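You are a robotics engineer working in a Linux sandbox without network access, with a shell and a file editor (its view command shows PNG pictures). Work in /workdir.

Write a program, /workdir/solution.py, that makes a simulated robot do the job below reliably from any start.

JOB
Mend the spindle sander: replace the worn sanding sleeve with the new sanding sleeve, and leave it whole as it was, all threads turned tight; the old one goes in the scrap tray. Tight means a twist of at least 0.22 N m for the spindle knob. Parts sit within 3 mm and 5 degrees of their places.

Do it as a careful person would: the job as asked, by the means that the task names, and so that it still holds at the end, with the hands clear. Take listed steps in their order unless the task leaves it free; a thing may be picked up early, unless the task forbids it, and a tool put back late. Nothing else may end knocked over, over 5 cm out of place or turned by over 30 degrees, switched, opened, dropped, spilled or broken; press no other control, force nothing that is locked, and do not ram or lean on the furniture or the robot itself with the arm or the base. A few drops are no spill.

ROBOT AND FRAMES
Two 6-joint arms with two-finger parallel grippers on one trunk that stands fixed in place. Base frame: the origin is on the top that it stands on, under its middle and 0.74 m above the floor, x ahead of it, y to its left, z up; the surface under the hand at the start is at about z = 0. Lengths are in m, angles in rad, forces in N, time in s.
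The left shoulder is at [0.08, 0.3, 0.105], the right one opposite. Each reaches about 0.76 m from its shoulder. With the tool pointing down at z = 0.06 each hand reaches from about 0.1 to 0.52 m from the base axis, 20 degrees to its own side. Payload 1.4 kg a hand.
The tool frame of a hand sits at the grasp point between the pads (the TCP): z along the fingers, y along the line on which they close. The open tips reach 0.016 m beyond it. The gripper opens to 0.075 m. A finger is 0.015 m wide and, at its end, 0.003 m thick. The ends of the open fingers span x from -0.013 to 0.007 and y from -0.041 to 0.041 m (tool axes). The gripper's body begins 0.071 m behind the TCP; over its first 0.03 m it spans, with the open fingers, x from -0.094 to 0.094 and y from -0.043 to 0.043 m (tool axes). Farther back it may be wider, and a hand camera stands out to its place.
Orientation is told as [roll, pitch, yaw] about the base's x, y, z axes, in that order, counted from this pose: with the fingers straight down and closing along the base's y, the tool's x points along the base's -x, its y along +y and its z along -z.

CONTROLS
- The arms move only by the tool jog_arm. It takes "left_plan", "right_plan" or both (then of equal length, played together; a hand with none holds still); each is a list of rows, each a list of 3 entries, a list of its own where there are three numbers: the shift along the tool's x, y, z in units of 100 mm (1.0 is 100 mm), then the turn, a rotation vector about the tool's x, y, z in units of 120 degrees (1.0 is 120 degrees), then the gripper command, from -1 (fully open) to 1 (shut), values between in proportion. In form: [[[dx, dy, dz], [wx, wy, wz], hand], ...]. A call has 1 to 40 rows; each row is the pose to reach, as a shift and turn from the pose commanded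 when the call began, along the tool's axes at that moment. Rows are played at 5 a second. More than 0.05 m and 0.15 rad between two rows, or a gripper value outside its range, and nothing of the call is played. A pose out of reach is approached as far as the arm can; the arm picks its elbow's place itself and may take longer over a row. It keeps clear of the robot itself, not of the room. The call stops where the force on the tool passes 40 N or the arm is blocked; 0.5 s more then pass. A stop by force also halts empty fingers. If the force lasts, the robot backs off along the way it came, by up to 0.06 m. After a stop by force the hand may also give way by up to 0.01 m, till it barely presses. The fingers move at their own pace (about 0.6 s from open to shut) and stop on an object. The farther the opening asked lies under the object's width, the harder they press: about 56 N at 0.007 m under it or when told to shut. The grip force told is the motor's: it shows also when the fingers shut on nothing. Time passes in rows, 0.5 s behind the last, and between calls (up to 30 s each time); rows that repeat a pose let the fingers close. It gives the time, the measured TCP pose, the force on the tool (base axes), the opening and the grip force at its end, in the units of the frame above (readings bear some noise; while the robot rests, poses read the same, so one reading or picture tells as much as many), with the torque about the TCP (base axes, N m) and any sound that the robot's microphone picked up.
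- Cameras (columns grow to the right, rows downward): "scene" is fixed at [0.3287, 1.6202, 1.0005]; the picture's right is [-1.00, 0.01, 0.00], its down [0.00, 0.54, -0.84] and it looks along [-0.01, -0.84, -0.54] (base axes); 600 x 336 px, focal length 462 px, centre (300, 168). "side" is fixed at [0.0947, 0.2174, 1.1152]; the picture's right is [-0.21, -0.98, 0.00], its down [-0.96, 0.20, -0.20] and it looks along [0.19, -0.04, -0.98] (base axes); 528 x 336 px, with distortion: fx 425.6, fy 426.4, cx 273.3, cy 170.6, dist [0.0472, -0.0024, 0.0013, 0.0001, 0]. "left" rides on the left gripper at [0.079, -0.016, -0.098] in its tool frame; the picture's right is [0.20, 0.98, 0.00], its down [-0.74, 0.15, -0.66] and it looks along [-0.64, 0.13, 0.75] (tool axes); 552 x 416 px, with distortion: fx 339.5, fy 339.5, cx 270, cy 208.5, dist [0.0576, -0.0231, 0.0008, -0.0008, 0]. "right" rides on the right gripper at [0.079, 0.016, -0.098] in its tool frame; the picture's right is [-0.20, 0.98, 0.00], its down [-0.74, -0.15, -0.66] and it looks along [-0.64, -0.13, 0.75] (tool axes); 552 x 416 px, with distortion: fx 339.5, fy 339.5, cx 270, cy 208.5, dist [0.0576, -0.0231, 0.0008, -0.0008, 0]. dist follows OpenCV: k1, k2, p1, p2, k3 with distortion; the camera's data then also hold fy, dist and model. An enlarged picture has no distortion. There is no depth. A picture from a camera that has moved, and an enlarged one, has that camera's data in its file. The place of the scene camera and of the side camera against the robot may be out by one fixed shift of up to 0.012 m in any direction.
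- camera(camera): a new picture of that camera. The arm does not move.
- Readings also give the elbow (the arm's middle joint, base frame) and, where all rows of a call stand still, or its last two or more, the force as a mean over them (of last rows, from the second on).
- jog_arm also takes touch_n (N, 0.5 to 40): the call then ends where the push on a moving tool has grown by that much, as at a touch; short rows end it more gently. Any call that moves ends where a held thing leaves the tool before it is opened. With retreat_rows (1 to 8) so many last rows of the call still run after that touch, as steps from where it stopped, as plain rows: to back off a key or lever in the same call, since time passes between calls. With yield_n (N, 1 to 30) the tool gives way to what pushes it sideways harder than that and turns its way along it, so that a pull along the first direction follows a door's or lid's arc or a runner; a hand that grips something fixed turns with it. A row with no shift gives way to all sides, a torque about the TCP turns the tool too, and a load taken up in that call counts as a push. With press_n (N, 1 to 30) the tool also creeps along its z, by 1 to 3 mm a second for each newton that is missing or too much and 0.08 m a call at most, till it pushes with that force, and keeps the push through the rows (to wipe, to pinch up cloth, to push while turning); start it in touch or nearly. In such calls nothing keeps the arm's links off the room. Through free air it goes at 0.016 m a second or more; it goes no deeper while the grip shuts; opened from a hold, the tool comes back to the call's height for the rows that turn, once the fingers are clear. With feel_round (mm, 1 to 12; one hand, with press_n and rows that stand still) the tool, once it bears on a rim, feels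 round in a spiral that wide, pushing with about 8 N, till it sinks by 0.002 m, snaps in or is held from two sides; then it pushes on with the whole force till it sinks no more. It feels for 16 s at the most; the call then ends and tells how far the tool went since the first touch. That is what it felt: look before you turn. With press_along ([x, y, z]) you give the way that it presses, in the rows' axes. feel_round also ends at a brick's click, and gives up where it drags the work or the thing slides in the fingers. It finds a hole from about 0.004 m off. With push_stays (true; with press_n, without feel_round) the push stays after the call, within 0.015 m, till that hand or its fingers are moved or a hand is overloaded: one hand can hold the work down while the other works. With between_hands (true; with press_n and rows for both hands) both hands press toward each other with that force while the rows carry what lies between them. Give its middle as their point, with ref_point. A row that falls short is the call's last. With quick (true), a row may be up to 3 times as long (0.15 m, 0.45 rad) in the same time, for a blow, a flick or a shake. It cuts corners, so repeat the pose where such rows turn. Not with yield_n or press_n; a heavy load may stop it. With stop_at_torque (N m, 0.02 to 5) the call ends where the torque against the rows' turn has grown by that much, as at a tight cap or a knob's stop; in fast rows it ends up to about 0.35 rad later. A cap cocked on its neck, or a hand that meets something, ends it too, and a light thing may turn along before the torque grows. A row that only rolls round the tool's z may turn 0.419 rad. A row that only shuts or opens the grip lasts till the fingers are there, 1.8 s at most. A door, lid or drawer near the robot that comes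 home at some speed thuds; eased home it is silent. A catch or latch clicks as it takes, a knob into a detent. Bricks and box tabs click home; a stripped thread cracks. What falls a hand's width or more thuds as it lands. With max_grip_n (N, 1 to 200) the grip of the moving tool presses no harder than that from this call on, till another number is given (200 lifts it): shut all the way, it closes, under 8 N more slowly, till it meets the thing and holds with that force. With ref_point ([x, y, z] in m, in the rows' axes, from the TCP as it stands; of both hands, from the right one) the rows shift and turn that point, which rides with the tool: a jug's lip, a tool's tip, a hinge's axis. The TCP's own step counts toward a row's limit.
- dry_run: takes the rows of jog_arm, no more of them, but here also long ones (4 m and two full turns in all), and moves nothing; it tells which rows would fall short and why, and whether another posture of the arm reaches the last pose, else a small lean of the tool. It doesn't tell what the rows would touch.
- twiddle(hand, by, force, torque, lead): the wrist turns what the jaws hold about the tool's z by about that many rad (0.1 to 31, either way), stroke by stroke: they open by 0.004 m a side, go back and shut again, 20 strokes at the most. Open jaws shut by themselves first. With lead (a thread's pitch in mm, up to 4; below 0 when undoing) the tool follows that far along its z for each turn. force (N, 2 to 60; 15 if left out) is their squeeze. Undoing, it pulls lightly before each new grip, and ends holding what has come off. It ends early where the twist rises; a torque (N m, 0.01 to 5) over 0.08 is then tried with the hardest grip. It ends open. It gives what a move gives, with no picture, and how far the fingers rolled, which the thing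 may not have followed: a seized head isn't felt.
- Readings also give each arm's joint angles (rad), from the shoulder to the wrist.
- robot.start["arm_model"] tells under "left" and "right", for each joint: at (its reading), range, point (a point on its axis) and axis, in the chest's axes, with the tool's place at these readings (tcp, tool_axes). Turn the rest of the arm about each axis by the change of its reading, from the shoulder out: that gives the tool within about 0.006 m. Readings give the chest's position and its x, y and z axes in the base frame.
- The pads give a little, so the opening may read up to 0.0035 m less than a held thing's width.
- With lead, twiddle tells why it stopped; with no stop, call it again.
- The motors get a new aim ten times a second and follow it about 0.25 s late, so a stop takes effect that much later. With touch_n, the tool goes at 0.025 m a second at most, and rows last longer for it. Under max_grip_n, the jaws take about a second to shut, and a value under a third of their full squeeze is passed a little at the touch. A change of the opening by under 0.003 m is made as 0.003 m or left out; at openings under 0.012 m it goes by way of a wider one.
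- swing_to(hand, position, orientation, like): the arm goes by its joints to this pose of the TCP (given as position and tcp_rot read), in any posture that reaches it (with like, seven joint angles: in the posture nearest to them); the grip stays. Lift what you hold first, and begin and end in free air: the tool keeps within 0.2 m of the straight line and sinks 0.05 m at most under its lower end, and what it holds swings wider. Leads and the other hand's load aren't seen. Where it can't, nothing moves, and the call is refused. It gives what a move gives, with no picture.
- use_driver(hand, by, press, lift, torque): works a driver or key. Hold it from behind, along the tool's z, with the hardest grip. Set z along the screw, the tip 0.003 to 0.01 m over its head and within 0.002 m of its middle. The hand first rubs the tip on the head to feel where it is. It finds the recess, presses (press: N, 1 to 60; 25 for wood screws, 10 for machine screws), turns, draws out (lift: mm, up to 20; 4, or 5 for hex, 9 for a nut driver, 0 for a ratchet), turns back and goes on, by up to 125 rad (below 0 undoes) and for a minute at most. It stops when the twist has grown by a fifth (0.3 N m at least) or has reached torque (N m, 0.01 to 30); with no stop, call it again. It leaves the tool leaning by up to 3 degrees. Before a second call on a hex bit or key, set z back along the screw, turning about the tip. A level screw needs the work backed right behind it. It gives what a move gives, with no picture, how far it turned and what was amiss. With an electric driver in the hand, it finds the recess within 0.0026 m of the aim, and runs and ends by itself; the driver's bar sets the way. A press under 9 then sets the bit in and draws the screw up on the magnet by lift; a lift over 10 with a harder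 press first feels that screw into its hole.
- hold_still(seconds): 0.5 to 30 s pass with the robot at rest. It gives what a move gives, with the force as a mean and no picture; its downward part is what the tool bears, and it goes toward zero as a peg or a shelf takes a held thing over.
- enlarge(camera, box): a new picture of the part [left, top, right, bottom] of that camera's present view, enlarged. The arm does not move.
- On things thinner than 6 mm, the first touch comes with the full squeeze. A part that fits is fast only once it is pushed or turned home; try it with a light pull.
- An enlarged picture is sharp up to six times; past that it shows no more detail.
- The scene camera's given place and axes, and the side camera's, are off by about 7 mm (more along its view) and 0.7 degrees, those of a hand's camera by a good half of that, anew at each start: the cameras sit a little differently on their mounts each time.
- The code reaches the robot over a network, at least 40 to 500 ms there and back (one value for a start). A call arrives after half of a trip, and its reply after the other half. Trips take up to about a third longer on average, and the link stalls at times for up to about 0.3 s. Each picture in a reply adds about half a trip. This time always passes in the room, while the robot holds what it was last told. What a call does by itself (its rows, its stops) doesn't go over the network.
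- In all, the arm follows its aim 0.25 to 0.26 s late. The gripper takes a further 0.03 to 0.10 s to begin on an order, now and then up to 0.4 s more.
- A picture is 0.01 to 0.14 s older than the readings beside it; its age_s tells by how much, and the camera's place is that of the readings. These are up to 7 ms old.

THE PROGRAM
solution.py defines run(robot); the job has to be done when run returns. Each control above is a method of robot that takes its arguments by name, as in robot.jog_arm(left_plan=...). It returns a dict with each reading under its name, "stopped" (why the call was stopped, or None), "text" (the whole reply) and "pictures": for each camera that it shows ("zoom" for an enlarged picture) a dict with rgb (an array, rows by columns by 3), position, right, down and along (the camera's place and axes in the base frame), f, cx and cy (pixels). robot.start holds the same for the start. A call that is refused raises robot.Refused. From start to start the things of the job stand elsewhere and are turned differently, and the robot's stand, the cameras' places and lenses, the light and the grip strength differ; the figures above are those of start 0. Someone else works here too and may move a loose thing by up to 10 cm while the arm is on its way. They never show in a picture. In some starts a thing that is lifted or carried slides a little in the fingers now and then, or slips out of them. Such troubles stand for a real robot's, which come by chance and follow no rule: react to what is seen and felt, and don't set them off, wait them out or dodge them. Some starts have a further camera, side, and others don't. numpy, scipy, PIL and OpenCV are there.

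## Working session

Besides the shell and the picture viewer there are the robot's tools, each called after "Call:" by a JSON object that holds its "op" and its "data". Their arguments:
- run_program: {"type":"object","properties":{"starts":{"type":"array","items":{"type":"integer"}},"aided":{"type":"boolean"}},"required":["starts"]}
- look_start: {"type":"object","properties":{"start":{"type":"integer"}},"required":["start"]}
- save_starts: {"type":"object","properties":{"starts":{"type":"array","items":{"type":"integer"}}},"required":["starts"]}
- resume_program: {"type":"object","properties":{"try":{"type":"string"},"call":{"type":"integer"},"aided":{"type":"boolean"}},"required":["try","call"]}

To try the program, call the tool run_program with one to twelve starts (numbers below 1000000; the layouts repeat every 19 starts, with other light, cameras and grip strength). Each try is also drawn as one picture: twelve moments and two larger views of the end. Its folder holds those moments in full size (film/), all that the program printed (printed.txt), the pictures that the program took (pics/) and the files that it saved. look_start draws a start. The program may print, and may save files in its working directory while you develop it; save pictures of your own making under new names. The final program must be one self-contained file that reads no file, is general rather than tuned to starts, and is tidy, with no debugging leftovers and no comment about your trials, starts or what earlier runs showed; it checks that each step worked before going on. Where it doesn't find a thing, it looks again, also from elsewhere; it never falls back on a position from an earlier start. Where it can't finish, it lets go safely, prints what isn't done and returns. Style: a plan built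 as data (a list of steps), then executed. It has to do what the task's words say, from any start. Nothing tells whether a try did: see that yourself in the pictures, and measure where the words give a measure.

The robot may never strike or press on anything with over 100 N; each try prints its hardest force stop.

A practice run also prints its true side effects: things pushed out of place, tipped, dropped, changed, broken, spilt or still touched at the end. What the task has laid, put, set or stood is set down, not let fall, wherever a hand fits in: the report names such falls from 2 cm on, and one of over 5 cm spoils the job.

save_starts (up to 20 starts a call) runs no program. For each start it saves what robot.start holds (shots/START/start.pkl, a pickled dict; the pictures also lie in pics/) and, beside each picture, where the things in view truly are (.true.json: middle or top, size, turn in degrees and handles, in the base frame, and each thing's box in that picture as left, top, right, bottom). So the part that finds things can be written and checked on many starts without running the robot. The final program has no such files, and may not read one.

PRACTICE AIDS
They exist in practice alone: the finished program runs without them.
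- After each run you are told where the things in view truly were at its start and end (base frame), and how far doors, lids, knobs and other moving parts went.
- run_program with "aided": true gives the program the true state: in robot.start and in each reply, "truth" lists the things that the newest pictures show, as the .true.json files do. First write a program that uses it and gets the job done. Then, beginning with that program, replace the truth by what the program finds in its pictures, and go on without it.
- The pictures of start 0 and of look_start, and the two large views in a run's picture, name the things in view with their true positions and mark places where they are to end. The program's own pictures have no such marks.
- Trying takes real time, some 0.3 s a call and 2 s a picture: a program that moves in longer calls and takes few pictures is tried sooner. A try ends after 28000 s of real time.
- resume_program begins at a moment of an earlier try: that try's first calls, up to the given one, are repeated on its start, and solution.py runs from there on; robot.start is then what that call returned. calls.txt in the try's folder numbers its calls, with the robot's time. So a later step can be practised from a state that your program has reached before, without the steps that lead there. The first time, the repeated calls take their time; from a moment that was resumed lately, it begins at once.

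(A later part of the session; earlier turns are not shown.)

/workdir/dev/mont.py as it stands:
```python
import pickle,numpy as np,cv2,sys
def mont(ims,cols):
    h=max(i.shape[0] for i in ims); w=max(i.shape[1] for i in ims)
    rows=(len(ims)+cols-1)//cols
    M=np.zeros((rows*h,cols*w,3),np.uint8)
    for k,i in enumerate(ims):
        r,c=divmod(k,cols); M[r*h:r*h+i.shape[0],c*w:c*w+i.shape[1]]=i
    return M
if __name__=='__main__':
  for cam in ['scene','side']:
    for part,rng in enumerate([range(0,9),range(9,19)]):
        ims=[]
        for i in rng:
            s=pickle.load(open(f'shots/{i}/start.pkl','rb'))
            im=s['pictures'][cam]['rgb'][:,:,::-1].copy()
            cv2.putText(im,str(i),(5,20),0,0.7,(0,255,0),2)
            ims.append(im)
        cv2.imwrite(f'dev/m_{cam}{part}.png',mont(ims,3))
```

Call:
{"op": "run_program", "data": {"starts": [2000,2001,2002,2003,2004,2005,2006,2007,2008,2009,2010,2011]}}

```text
start 2000: the program ran to its end; ended at 892 s after 480 calls; force stops 0; side effects: none; picture: runs/041_start2000/film.png
truly, at the start (base frame, m): new sanding sleeve middle [0.083, -0.132, 0.025], turned -116.0 degrees; spindle washer middle [0.27, -0.035, 0.061], turned -90.0 degrees; spindle knob middle [0.27, -0.035, 0.077], turned -90.0 degrees; worn sanding sleeve middle [0.27, -0.035, 0.033], turned -90.0 degrees; scrap tray top [0.454, 0.224, 0.004], turned -92.0 degrees; wide sanding sleeve middle [0.36, -0.375, 0.025], turned -90.0 degrees; scrap tray middle [0.454, 0.224, 0.02], turned -92.0 degrees; maple shelf bracket middle [0.698, 0.383, 0.01], turned -82.0 degrees; cherry shelf bracket middle [0.694, -0.465, 0.01], turned -104.0 degrees; spindle sander leaflet middle [0.644, -0.033, 0.133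], turned -89.0 degrees
truly, at the end (base frame, m): new sanding sleeve middle [0.27, -0.035, 0.033], turned -145.0 degrees; spindle washer middle [0.271, -0.035, 0.06], turned -61.0 degrees; spindle knob middle [0.27, -0.035, 0.076], turned -176.0 degrees; worn sanding sleeve middle [0.45, 0.22, 0.029], turned -67.0 degrees; scrap tray top [0.454, 0.224, 0.004], turned -92.0 degrees; wide sanding sleeve middle [0.36, -0.375, 0.025], turned -90.0 degrees; scrap tray middle [0.454, 0.224, 0.02], turned -92.0 degrees
Done: find the sander
Done: calibrate the hands on its plate
Done: find the scrap tray
Done: find the new sleeve
Done: unscrew the knob
Done: lay the knob aside
Done: lay the washer aside
Done: put the worn sleeve in the scrap tray
Done: put the new sleeve on the drum
Done: put the washer back
Done: put the knob back
The knob bears 0.69 N m.
Done: tighten the knob
Done: take the hands away

start 2001: the program ran to its end; ended at 809 s after 515 calls; force stops 0; side effects: none; picture: runs/041_start2001/film.png
truly, at the start (base frame, m): new sanding sleeve middle [0.283, -0.355, 0.025], turned -75.0 degrees; spindle washer middle [0.27, -0.135, 0.061], turned -90.0 degrees; spindle knob middle [0.27, -0.135, 0.077], turned -90.0 degrees; worn sanding sleeve middle [0.27, -0.135, 0.033], turned -90.0 degrees; scrap tray top [0.214, 0.207, 0.004], turned -77.0 degrees; wide sanding sleeve middle [0.36, -0.475, 0.025], turned -90.0 degrees; scrap tray middle [0.214, 0.207, 0.02], turned -77.0 degrees; spindle sander leaflet middle [0.687, -0.256, 0.133], turned -89.0 degrees; maple shelf bracket middle [0.698, 0.283, 0.01], turned -82.0 degrees; cherry shelf bracket middle [0.694, -0.565, 0.01], turned -104.0 degrees
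truly, at the end (base frame, m): new sanding sleeve middle [0.27, -0.135, 0.033], turned -6.0 degrees; spindle washer middle [0.27, -0.136, 0.06], turned -93.0 degrees; spindle knob middle [0.27, -0.135, 0.076], turned -9.0 degrees; worn sanding sleeve middle [0.215, 0.208, 0.029], turned -157.0 degrees; scrap tray top [0.214, 0.207, 0.004], turned -77.0 degrees; wide sanding sleeve middle [0.36, -0.475, 0.025], turned -90.0 degrees; scrap tray middle [0.214, 0.207, 0.02], turned -77.0 degrees
Done: find the sander
Done: calibrate the hands on its plate
Done: find the scrap tray
Done: find the new sleeve
Done: unscrew the knob
Done: lay the knob aside
Done: lay the washer aside
Done: put the worn sleeve in the scrap tray
Done: put the new sleeve on the drum
put the washer back: the washer is not where it should be
Done: put the washer back
Done: put the knob back
The knob bears 0.76 N m.
Done: tighten the knob
Done: take the hands away

start 2002: the program ran to its end; ended at 799 s after 498 calls; force stops 0; side effects: none; picture: runs/041_start2002/film.png
truly, at the start (base frame, m): new sanding sleeve middle [0.25, -0.136, 0.025], turned -152.0 degrees; spindle washer middle [0.27, 0.165, 0.061], turned -90.0 degrees; spindle knob middle [0.27, 0.165, 0.077], turned -90.0 degrees; worn sanding sleeve middle [0.27, 0.165, 0.033], turned -90.0 degrees; scrap tray top [0.39, 0.397, 0.004], turned -115.0 degrees; scrap tray middle [0.39, 0.397, 0.02], turned -115.0 degrees; wide sanding sleeve middle [0.36, -0.175, 0.025], turned -90.0 degrees; spindle sander leaflet middle [0.664, 0.174, 0.133], turned -97.0 degrees; cherry shelf bracket middle [0.694, -0.265, 0.01], turned -104.0 degrees; maple shelf bracket middle [0.698, 0.583, 0.01], turned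 -82.0 degrees
truly, at the end (base frame, m): new sanding sleeve middle [0.27, 0.165, 0.033], turned -117.0 degrees; spindle washer middle [0.27, 0.165, 0.06], turned -91.0 degrees; spindle knob middle [0.27, 0.165, 0.076], turned 165.0 degrees; worn sanding sleeve middle [0.385, 0.395, 0.029], turned -47.0 degrees; scrap tray top [0.39, 0.397, 0.004], turned -115.0 degrees; scrap tray middle [0.39, 0.397, 0.02], turned -115.0 degrees; wide sanding sleeve middle [0.36, -0.175, 0.025], turned -90.0 degrees; pull backplate middle [0.309, -0.75, 0.026], turned -90.0 degrees; hardware board middle [0.335, -0.75, 0.014], turned -90.0 degrees; drawer pull middle [0.425, -0.75, 0.031], turned -90.0 degrees
Done: find the sander
Done: calibrate the hands on its plate
Done: find the scrap tray
Done: find the new sleeve
Done: unscrew the knob
Done: lay the knob aside
Done: lay the washer aside
Done: put the worn sleeve in the scrap tray
Done: put the new sleeve on the drum
Done: put the washer back
put the knob back: the knob is not where it should be
Done: put the knob back
The knob bears 0.67 N m.
Done: tighten the knob
Done: take the hands away

start 2003: the program ran to its end; ended at 843 s after 498 calls; force stops 0; side effects: none; picture: runs/041_start2003/film.png
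truly, at the start (base frame, m): new sanding sleeve middle [0.231, -0.229, 0.025], turned 23.0 degrees; spindle washer middle [0.27, -0.035, 0.061], turned -90.0 degrees; spindle knob middle [0.27, -0.035, 0.077], turned -90.0 degrees; worn sanding sleeve middle [0.27, -0.035, 0.033], turned -90.0 degrees; scrap tray top [0.368, 0.218, 0.004], turned -84.0 degrees; wide sanding sleeve middle [0.36, -0.375, 0.025], turned -90.0 degrees; scrap tray middle [0.368, 0.218, 0.02], turned -84.0 degrees; maple shelf bracket middle [0.698, 0.383, 0.01], turned -82.0 degrees; cherry shelf bracket middle [0.694, -0.465, 0.01], turned -104.0 degrees; spindle sander leaflet middle [0.675, 0.019, 0.133], turned -86.0 degrees
truly, at the end (base frame, m): new sanding sleeve middle [0.27, -0.035, 0.033], turned 61.0 degrees; spindle washer middle [0.27, -0.035, 0.06], turned -90.0 degrees; spindle knob middle [0.27, -0.035, 0.076], turned 176.0 degrees; worn sanding sleeve middle [0.362, 0.218, 0.029], turned -30.0 degrees; scrap tray top [0.368, 0.218, 0.004], turned -84.0 degrees; wide sanding sleeve middle [0.36, -0.375, 0.025], turned -90.0 degrees; scrap tray middle [0.368, 0.218, 0.02], turned -84.0 degrees
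Done: find the sander
Done: calibrate the hands on its plate
Done: find the scrap tray
Done: find the new sleeve
Done: unscrew the knob
Done: lay the knob aside
Done: lay the washer aside
Done: put the worn sleeve in the scrap tray
Done: put the new sleeve on the drum
Done: put the washer back
Done: put the knob back
The knob bears 0.71 N m.
Done: tighten the knob
Done: take the hands away

start 2004: the program ran to its end; ended at 1002 s after 505 calls; force stops 0; side effects: none; picture: runs/041_start2004/film.png
truly, at the start (base frame, m): new sanding sleeve middle [0.251, -0.268, 0.025], turned 44.0 degrees; spindle washer middle [0.27, -0.035, 0.061], turned -90.0 degrees; spindle knob middle [0.27, -0.035, 0.077], turned -90.0 degrees; worn sanding sleeve middle [0.27, -0.035, 0.033], turned -90.0 degrees; scrap tray top [0.3, 0.275, 0.004], turned -124.0 degrees; wide sanding sleeve middle [0.36, -0.375, 0.025], turned -90.0 degrees; scrap tray middle [0.3, 0.275, 0.02], turned -124.0 degrees; maple shelf bracket middle [0.698, 0.383, 0.01], turned -82.0 degrees; cherry shelf bracket middle [0.694, -0.465, 0.01], turned -104.0 degrees; spindle sander leaflet middle [0.663, 0.059, 0.133], turned -99.0 degrees
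truly, at the end (base frame, m): new sanding sleeve middle [0.27, -0.035, 0.033], turned 113.0 degrees; spindle washer middle [0.27, -0.035, 0.06], turned -60.0 degrees; spindle knob middle [0.27, -0.035, 0.076], turned -177.0 degrees; worn sanding sleeve middle [0.297, 0.275, 0.029], turned -38.0 degrees; scrap tray top [0.3, 0.275, 0.004], turned -124.0 degrees; wide sanding sleeve middle [0.36, -0.375, 0.025], turned -90.0 degrees; scrap tray middle [0.3, 0.275, 0.02], turned -124.0 degrees
Done: find the sander
Done: calibrate the hands on its plate
Done: find the scrap tray
Done: find the new sleeve
Done: unscrew the knob
Done: lay the knob aside
lay the washer aside: the washer slipped out of the fingers
Done: lay the washer aside
Done: put the worn sleeve in the scrap tray
put the new sleeve on the drum: the new sleeve is not where it should be
Done: put the new sleeve on the drum
Done: put the washer back
Done: put the knob back
The knob bears 0.66 N m.
Done: tighten the knob
Done: take the hands away

start 2005: the program ran to its end; ended at 776 s after 476 calls; force stops 0; side effects: none; picture: runs/041_start2005/film.png
truly, at the start (base frame, m): new sanding sleeve middle [0.385, -0.227, 0.025], turned -79.0 degrees; spindle washer middle [0.27, -0.035, 0.061], turned -90.0 degrees; spindle knob middle [0.27, -0.035, 0.077], turned -90.0 degrees; worn sanding sleeve middle [0.27, -0.035, 0.033], turned -90.0 degrees; scrap tray top [0.457, 0.194, 0.004], turned -52.0 degrees; wide sanding sleeve middle [0.36, -0.375, 0.025], turned -90.0 degrees; scrap tray middle [0.457, 0.194, 0.02], turned -52.0 degrees; maple shelf bracket middle [0.698, 0.383, 0.01], turned -82.0 degrees; cherry shelf bracket middle [0.694, -0.465, 0.01],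 turned -104.0 degrees; spindle sander leaflet middle [0.691, -0.019, 0.133], turned -93.0 degrees
truly, at the end (base frame, m): new sanding sleeve middle [0.27, -0.035, 0.033], turned -43.0 degrees; spindle washer middle [0.27, -0.036, 0.06], turned -104.0 degrees; spindle knob middle [0.27, -0.035, 0.076], turned 84.0 degrees; worn sanding sleeve middle [0.457, 0.198, 0.029], turned 78.0 degrees; scrap tray top [0.457, 0.194, 0.004], turned -52.0 degrees; wide sanding sleeve middle [0.36, -0.375, 0.025], turned -90.0 degrees; scrap tray middle [0.457, 0.194, 0.02], turned -52.0 degrees
Done: find the sander
Done: calibrate the hands on its plate
Done: find the scrap tray
Done: find the new sleeve
Done: unscrew the knob
Done: lay the knob aside
Done: lay the washer aside
Done: put the worn sleeve in the scrap tray
Done: put the new sleeve on the drum
Done: put the washer back
Done: put the knob back
The knob bears 0.75 N m.
Done: tighten the knob
Done: take the hands away

start 2006: the program ran to its end; ended at 847 s after 480 calls; force stops 0; side effects: none; picture: runs/041_start2006/film.png
truly, at the start (base frame, m): new sanding sleeve middle [0.178, -0.059, 0.025], turned 95.0 degrees; spindle washer middle [0.27, 0.165, 0.061], turned -90.0 degrees; spindle knob middle [0.27, 0.165, 0.077], turned -90.0 degrees; worn sanding sleeve middle [0.27, 0.165, 0.033], turned -90.0 degrees; scrap tray top [0.421, 0.449, 0.004], turned -82.0 degrees; wide sanding sleeve middle [0.36, -0.175, 0.025], turned -90.0 degrees; scrap tray middle [0.421, 0.449, 0.02], turned -82.0 degrees; spindle sander leaflet middle [0.638, 0.266, 0.133], turned -91.0 degrees; cherry shelf bracket middle [0.694, -0.265, 0.01], turned -104.0 degrees; maple shelf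 bracket middle [0.698, 0.583, 0.01], turned -82.0 degrees
truly, at the end (base frame, m): new sanding sleeve middle [0.27, 0.165, 0.033], turned 127.0 degrees; spindle washer middle [0.27, 0.164, 0.06], turned -108.0 degrees; spindle knob middle [0.27, 0.165, 0.076], turned -179.0 degrees; worn sanding sleeve middle [0.417, 0.449, 0.029], turned -36.0 degrees; scrap tray top [0.421, 0.449, 0.004], turned -82.0 degrees; scrap tray middle [0.421, 0.449, 0.02], turned -82.0 degrees; wide sanding sleeve middle [0.36, -0.175, 0.025], turned -90.0 degrees; pull backplate middle [0.309, -0.75, 0.026], turned -90.0 degrees; spindle sander leaflet middle [0.638, 0.266, 0.133], turned -91.0 degrees; hardware board middle [0.335, -0.75, 0.014], turned -90.0 degrees
Done: find the sander
Done: calibrate the hands on its plate
Done: find the scrap tray
Done: find the new sleeve
Done: unscrew the knob
Done: lay the knob aside
Done: lay the washer aside
Done: put the worn sleeve in the scrap tray
Done: put the new sleeve on the drum
Done: put the washer back
Done: put the knob back
The knob bears 0.65 N m.
Done: tighten the knob
Done: take the hands away

start 2007: the program ran to its end; ended at 883 s after 500 calls; force stops 0; side effects: none; picture: runs/041_start2007/film.png
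truly, at the start (base frame, m): new sanding sleeve middle [0.43, -0.135, 0.025], turned -46.0 degrees; spindle washer middle [0.286, -0.187, 0.061], turned -45.0 degrees; spindle knob middle [0.286, -0.187, 0.077], turned -45.0 degrees; worn sanding sleeve middle [0.286, -0.187, 0.033], turned -45.0 degrees; scrap tray top [0.245, 0.064, 0.004], turned -77.0 degrees; maple shelf bracket middle [0.294, 0.41, 0.01], turned -37.0 degrees; wide sanding sleeve middle [0.59, -0.364, 0.025], turned -45.0 degrees; scrap tray middle [0.245, 0.064, 0.02], turned -77.0 degrees; spindle sander leaflet middle [0.548, 0.155, 0.133], turned -50.0 degrees
truly, at the end (base frame, m): new sanding sleeve middle [0.287, -0.188, 0.033], turned -85.0 degrees; spindle washer middle [0.286, -0.187, 0.06], turned -61.0 degrees; spindle knob middle [0.286, -0.187, 0.076], turned -57.0 degrees; worn sanding sleeve middle [0.245, 0.06, 0.029], turned 30.0 degrees; scrap tray top [0.245, 0.064, 0.004], turned -77.0 degrees; maple shelf bracket middle [0.294, 0.41, 0.01], turned -37.0 degrees; scrap tray middle [0.245, 0.064, 0.02], turned -77.0 degrees; spindle sander leaflet middle [0.548, 0.155, 0.133], turned -50.0 degrees; wide sanding sleeve middle [0.59, -0.364, 0.025], turned -45.0 degrees
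Done: find the sander
Done: calibrate the hands on its plate
Done: find the scrap tray
Done: find the new sleeve
Done: unscrew the knob
Done: lay the knob aside
Done: lay the washer aside
Done: put the worn sleeve in the scrap tray
Done: put the new sleeve on the drum
Done: put the washer back
Done: put the knob back
The knob bears 0.92 N m.
Done: tighten the knob
Done: take the hands away

start 2008: the program ran to its end; ended at 883 s after 494 calls; force stops 0; side effects: none; picture: runs/041_start2008/film.png
truly, at the start (base frame, m): new sanding sleeve middle [0.437, -0.152, 0.025], turned -47.0 degrees; spindle washer middle [0.27, -0.035, 0.061], turned -90.0 degrees; spindle knob middle [0.27, -0.035, 0.077], turned -90.0 degrees; worn sanding sleeve middle [0.27, -0.035, 0.033], turned -90.0 degrees; scrap tray top [0.262, 0.253, 0.004], turned -120.0 degrees; wide sanding sleeve middle [0.36, -0.375, 0.025], turned -90.0 degrees; scrap tray middle [0.262, 0.253, 0.02], turned -120.0 degrees; maple shelf bracket middle [0.698, 0.383, 0.01], turned -82.0 degrees; cherry shelf bracket middle [0.694, -0.465, 0.01], turned -104.0 degrees; spindle sander leaflet middle [0.677, 0.072, 0.133], turned -89.0 degrees
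truly, at the end (base frame, m): new sanding sleeve middle [0.271, -0.035, 0.033], turned 38.0 degrees; spindle washer middle [0.269, -0.035, 0.06], turned -113.0 degrees; spindle knob middle [0.27, -0.035, 0.076], turned 168.0 degrees; worn sanding sleeve middle [0.26, 0.254, 0.029], turned -38.0 degrees; scrap tray top [0.262, 0.253, 0.004], turned -120.0 degrees; wide sanding sleeve middle [0.36, -0.375, 0.025], turned -90.0 degrees; scrap tray middle [0.262, 0.253, 0.02], turned -120.0 degrees
Done: find the sander
Done: calibrate the hands on its plate
Done: find the scrap tray
Done: find the new sleeve
Done: unscrew the knob
Done: lay the knob aside
Done: lay the washer aside
Done: put the worn sleeve in the scrap tray
Done: put the new sleeve on the drum
Done: put the washer back
Done: put the knob back
The knob bears 0.66 N m.
Done: tighten the knob
Done: take the hands away

start 2009: the program ran to its end; ended at 781 s after 497 calls; force stops 0; side effects: none; picture: runs/041_start2009/film.png
truly, at the start (base frame, m): new sanding sleeve middle [0.461, -0.058, 0.025], turned 95.0 degrees; spindle washer middle [0.27, -0.035, 0.061], turned -90.0 degrees; spindle knob middle [0.27, -0.035, 0.077], turned -90.0 degrees; worn sanding sleeve middle [0.27, -0.035, 0.033], turned -90.0 degrees; scrap tray top [0.398, 0.252, 0.004], turned -52.0 degrees; scrap tray middle [0.398, 0.252, 0.02], turned -52.0 degrees; wide sanding sleeve middle [0.36, -0.375, 0.025], turned -90.0 degrees; maple shelf bracket middle [0.698, 0.383, 0.01], turned -82.0 degrees; cherry shelf bracket middle [0.694, -0.465, 0.01], turned -104.0 degrees; spindle sander leaflet middle [0.661, -0.002, 0.133], turned -78.0 degrees
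truly, at the end (base frame, m): new sanding sleeve middle [0.27, -0.036, 0.033], turned 2.0 degrees; spindle washer middle [0.27, -0.035, 0.06], turned -55.0 degrees; spindle knob middle [0.27, -0.035, 0.076], turned 169.0 degrees; worn sanding sleeve middle [0.396, 0.253, 0.029], turned -38.0 degrees; scrap tray top [0.398, 0.252, 0.004], turned -52.0 degrees; wide sanding sleeve middle [0.36, -0.375, 0.025], turned -90.0 degrees; scrap tray middle [0.398, 0.252, 0.02], turned -52.0 degrees
Done: find the sander
Done: calibrate the hands on its plate
Done: find the scrap tray
Done: find the new sleeve
Done: unscrew the knob
Done: lay the knob aside
Done: lay the washer aside
Done: put the worn sleeve in the scrap tray
Done: put the new sleeve on the drum
Done: put the washer back
Done: put the knob back
The knob bears 0.67 N m.
Done: tighten the knob
Done: take the hands away

start 2010: the program ran to its end; ended at 787 s after 490 calls; force stops 0; side effects: none; picture: runs/041_start2010/film.png
truly, at the start (base frame, m): new sanding sleeve middle [0.19, -0.228, 0.025], turned 14.0 degrees; spindle washer middle [0.27, -0.035, 0.061], turned -90.0 degrees; spindle knob middle [0.27, -0.035, 0.077], turned -90.0 degrees; worn sanding sleeve middle [0.27, -0.035, 0.033], turned -90.0 degrees; scrap tray top [0.441, 0.251, 0.004], turned -114.0 degrees; scrap tray middle [0.441, 0.251, 0.02], turned -114.0 degrees; wide sanding sleeve middle [0.36, -0.375, 0.025], turned -90.0 degrees; spindle sander leaflet middle [0.596, -0.134, 0.133], turned -72.0 degrees; maple shelf bracket middle [0.698, 0.383, 0.01], turned -82.0 degrees; cherry shelf bracket middle [0.694, -0.465, 0.01], turned -104.0 degrees
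truly, at the end (base frame, m): new sanding sleeve middle [0.27, -0.035, 0.033], turned 48.0 degrees; spindle washer middle [0.269, -0.035, 0.06], turned -97.0 degrees; spindle knob middle [0.27, -0.035, 0.076], turned 172.0 degrees; worn sanding sleeve middle [0.442, 0.253, 0.029], turned -36.0 degrees; scrap tray top [0.441, 0.251, 0.004], turned -114.0 degrees; wide sanding sleeve middle [0.36, -0.375, 0.025], turned -90.0 degrees; scrap tray middle [0.441, 0.251, 0.02], turned -114.0 degrees; spindle sander leaflet middle [0.596, -0.134, 0.133], turned -72.0 degrees
Done: find the sander
Done: calibrate the hands on its plate
Done: find the scrap tray
Done: find the new sleeve
Done: unscrew the knob
Done: lay the knob aside
Done: lay the washer aside
Done: put the worn sleeve in the scrap tray
Done: put the new sleeve on the drum
Done: put the washer back
Done: put the knob back
The knob bears 0.70 N m.
Done: tighten the knob
Done: take the hands away

start 2011: the program ran to its end; ended at 903 s after 492 calls; force stops 0; side effects: none; picture: runs/041_start2011/film.png
truly, at the start (base frame, m): new sanding sleeve middle [0.429, -0.136, 0.025], turned -107.0 degrees; spindle washer middle [0.27, -0.035, 0.061], turned -90.0 degrees; spindle knob middle [0.27, -0.035, 0.077], turned -90.0 degrees; worn sanding sleeve middle [0.27, -0.035, 0.033], turned -90.0 degrees; scrap tray top [0.294, 0.287, 0.004], turned -56.0 degrees; wide sanding sleeve middle [0.36, -0.375, 0.025], turned -90.0 degrees; scrap tray middle [0.294, 0.287, 0.02], turned -56.0 degrees; maple shelf bracket middle [0.698, 0.383, 0.01], turned -82.0 degrees; cherry shelf bracket middle [0.694, -0.465, 0.01], turned -104.0 degrees; spindle sander leaflet middle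 [0.646, 0.012, 0.133], turned -85.0 degrees
truly, at the end (base frame, m): new sanding sleeve middle [0.271, -0.036, 0.033], turned -36.0 degrees; spindle washer middle [0.271, -0.035, 0.06], turned -101.0 degrees; spindle knob middle [0.27, -0.035, 0.076], turned 180.0 degrees; worn sanding sleeve middle [0.292, 0.287, 0.029], turned -38.0 degrees; scrap tray top [0.294, 0.287, 0.004], turned -56.0 degrees; scrap tray middle [0.294, 0.287, 0.02], turned -56.0 degrees; wide sanding sleeve middle [0.36, -0.375, 0.025], turned -90.0 degrees
Done: find the sander
Done: calibrate the hands on its plate
Done: find the scrap tray
Done: find the new sleeve
Done: unscrew the knob
Done: lay the knob aside
Done: lay the washer aside
Done: put the worn sleeve in the scrap tray
Done: put the new sleeve on the drum
Done: put the washer back
Done: put the knob back
The knob bears 0.65 N m.
Done: tighten the knob
Done: take the hands away
```

View /workdir/runs/041_start2004/film.png

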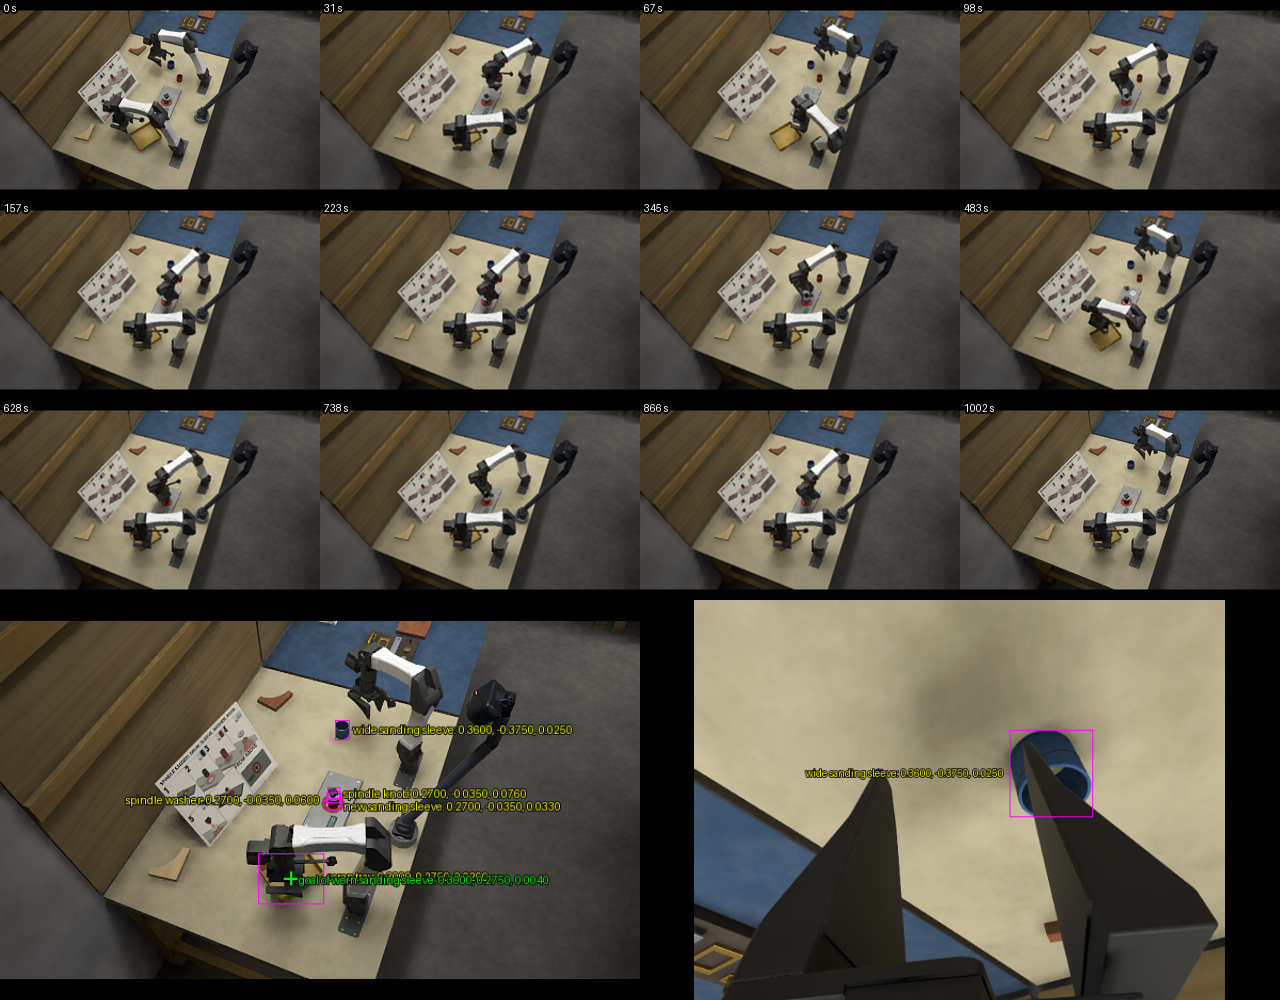

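```bash
cd /workdir; cat dev/pm.py; ls runs/041_start2004; for s in 2001 2002 2004; do echo == $s; grep -n -v "jog_arm\|dry_run" runs/041_start$s/calls.txt | wc -l; done; head -5 runs/041_start2004/calls.txt; grep -n -i "stop\|slip\|left the\|thud" runs/041_start2004/calls.txt | head
```

```text
import sys,cv2,glob,os,numpy as np
from mont import mont
run,lo,hi=sys.argv[1],int(sys.argv[2]),int(sys.argv[3]); ims=[]
for f in sorted(glob.glob(f'/workdir/runs/{run}/pics/*.png')):
    n=int(os.path.basename(f).split('_')[0])
    if lo<=n<=hi:
        im=cv2.resize(cv2.imread(f),(414,312)); im=(255*(im/255)**0.75).astype(np.uint8); cv2.putText(im,os.path.basename(f),(3,14),0,0.5,(0,255,255),1); ims.append(im)
cv2.imwrite('/workdir/dev/v.png',mont(ims,4))
calls.txt
film
film.png
pics
printed.txt
solution.py
== 2001
86
== 2002
88
== 2004
84
1 1.3 s jog_arm
2 4.0 s jog_arm
3 6.9 s jog_arm
4 7.3 s camera
5 8.0 s camera
```

```bash
cd /workdir/dev; ls ../runs/041_start2004/pics | grep png | tr '\n' ' '; echo; python pm.py 041_start2004 130 290; cp v.png v1.png; python pm.py 041_start2001 285 365; cp v.png v2.png; python pm.py 041_start2002 325 400; cp v.png v3.png
```

```text
000_left.png 000_right.png 000_scene.png 000_side.png 005_scene.png 006_side.png 010_right.png 014_right.png 016_right.png 019_right.png 022_right.png 024_right.png 028_left.png 031_left.png 033_left.png 036_left.png 039_scene.png 040_side.png 044_left.png 047_left.png 050_scene.png 051_side.png 055_right.png 058_right.png 064_right.png 082_right.png 092_right.png 102_right.png 112_right.png 122_right.png 131_right.png 143_right.png 154_right.png 163_right.png 173_right.png 183_right.png 192_right.png 208_right.png 215_right.png 222_right.png 234_right.png 238_right.png 245_left.png 255_left.png 261_left.png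 264_left.png 279_left.png 280_left.png 289_right.png 295_right.png 298_right.png 309_right.png 318_right.png 325_right.png 328_right.png 350_right.png 357_right.png 364_right.png 371_right.png 376_right.png 395_right.png 402_right.png 409_right.png 416_right.png 419_right.png 433_right.png 435_right.png 449_right.png 456_right.png 465_right.png 472_right.png 480_right.png 488_right.png 496_right.png 503_right.png 511_right.png 519_right.png 526_right.png 535_right.png 558_right.png 
```

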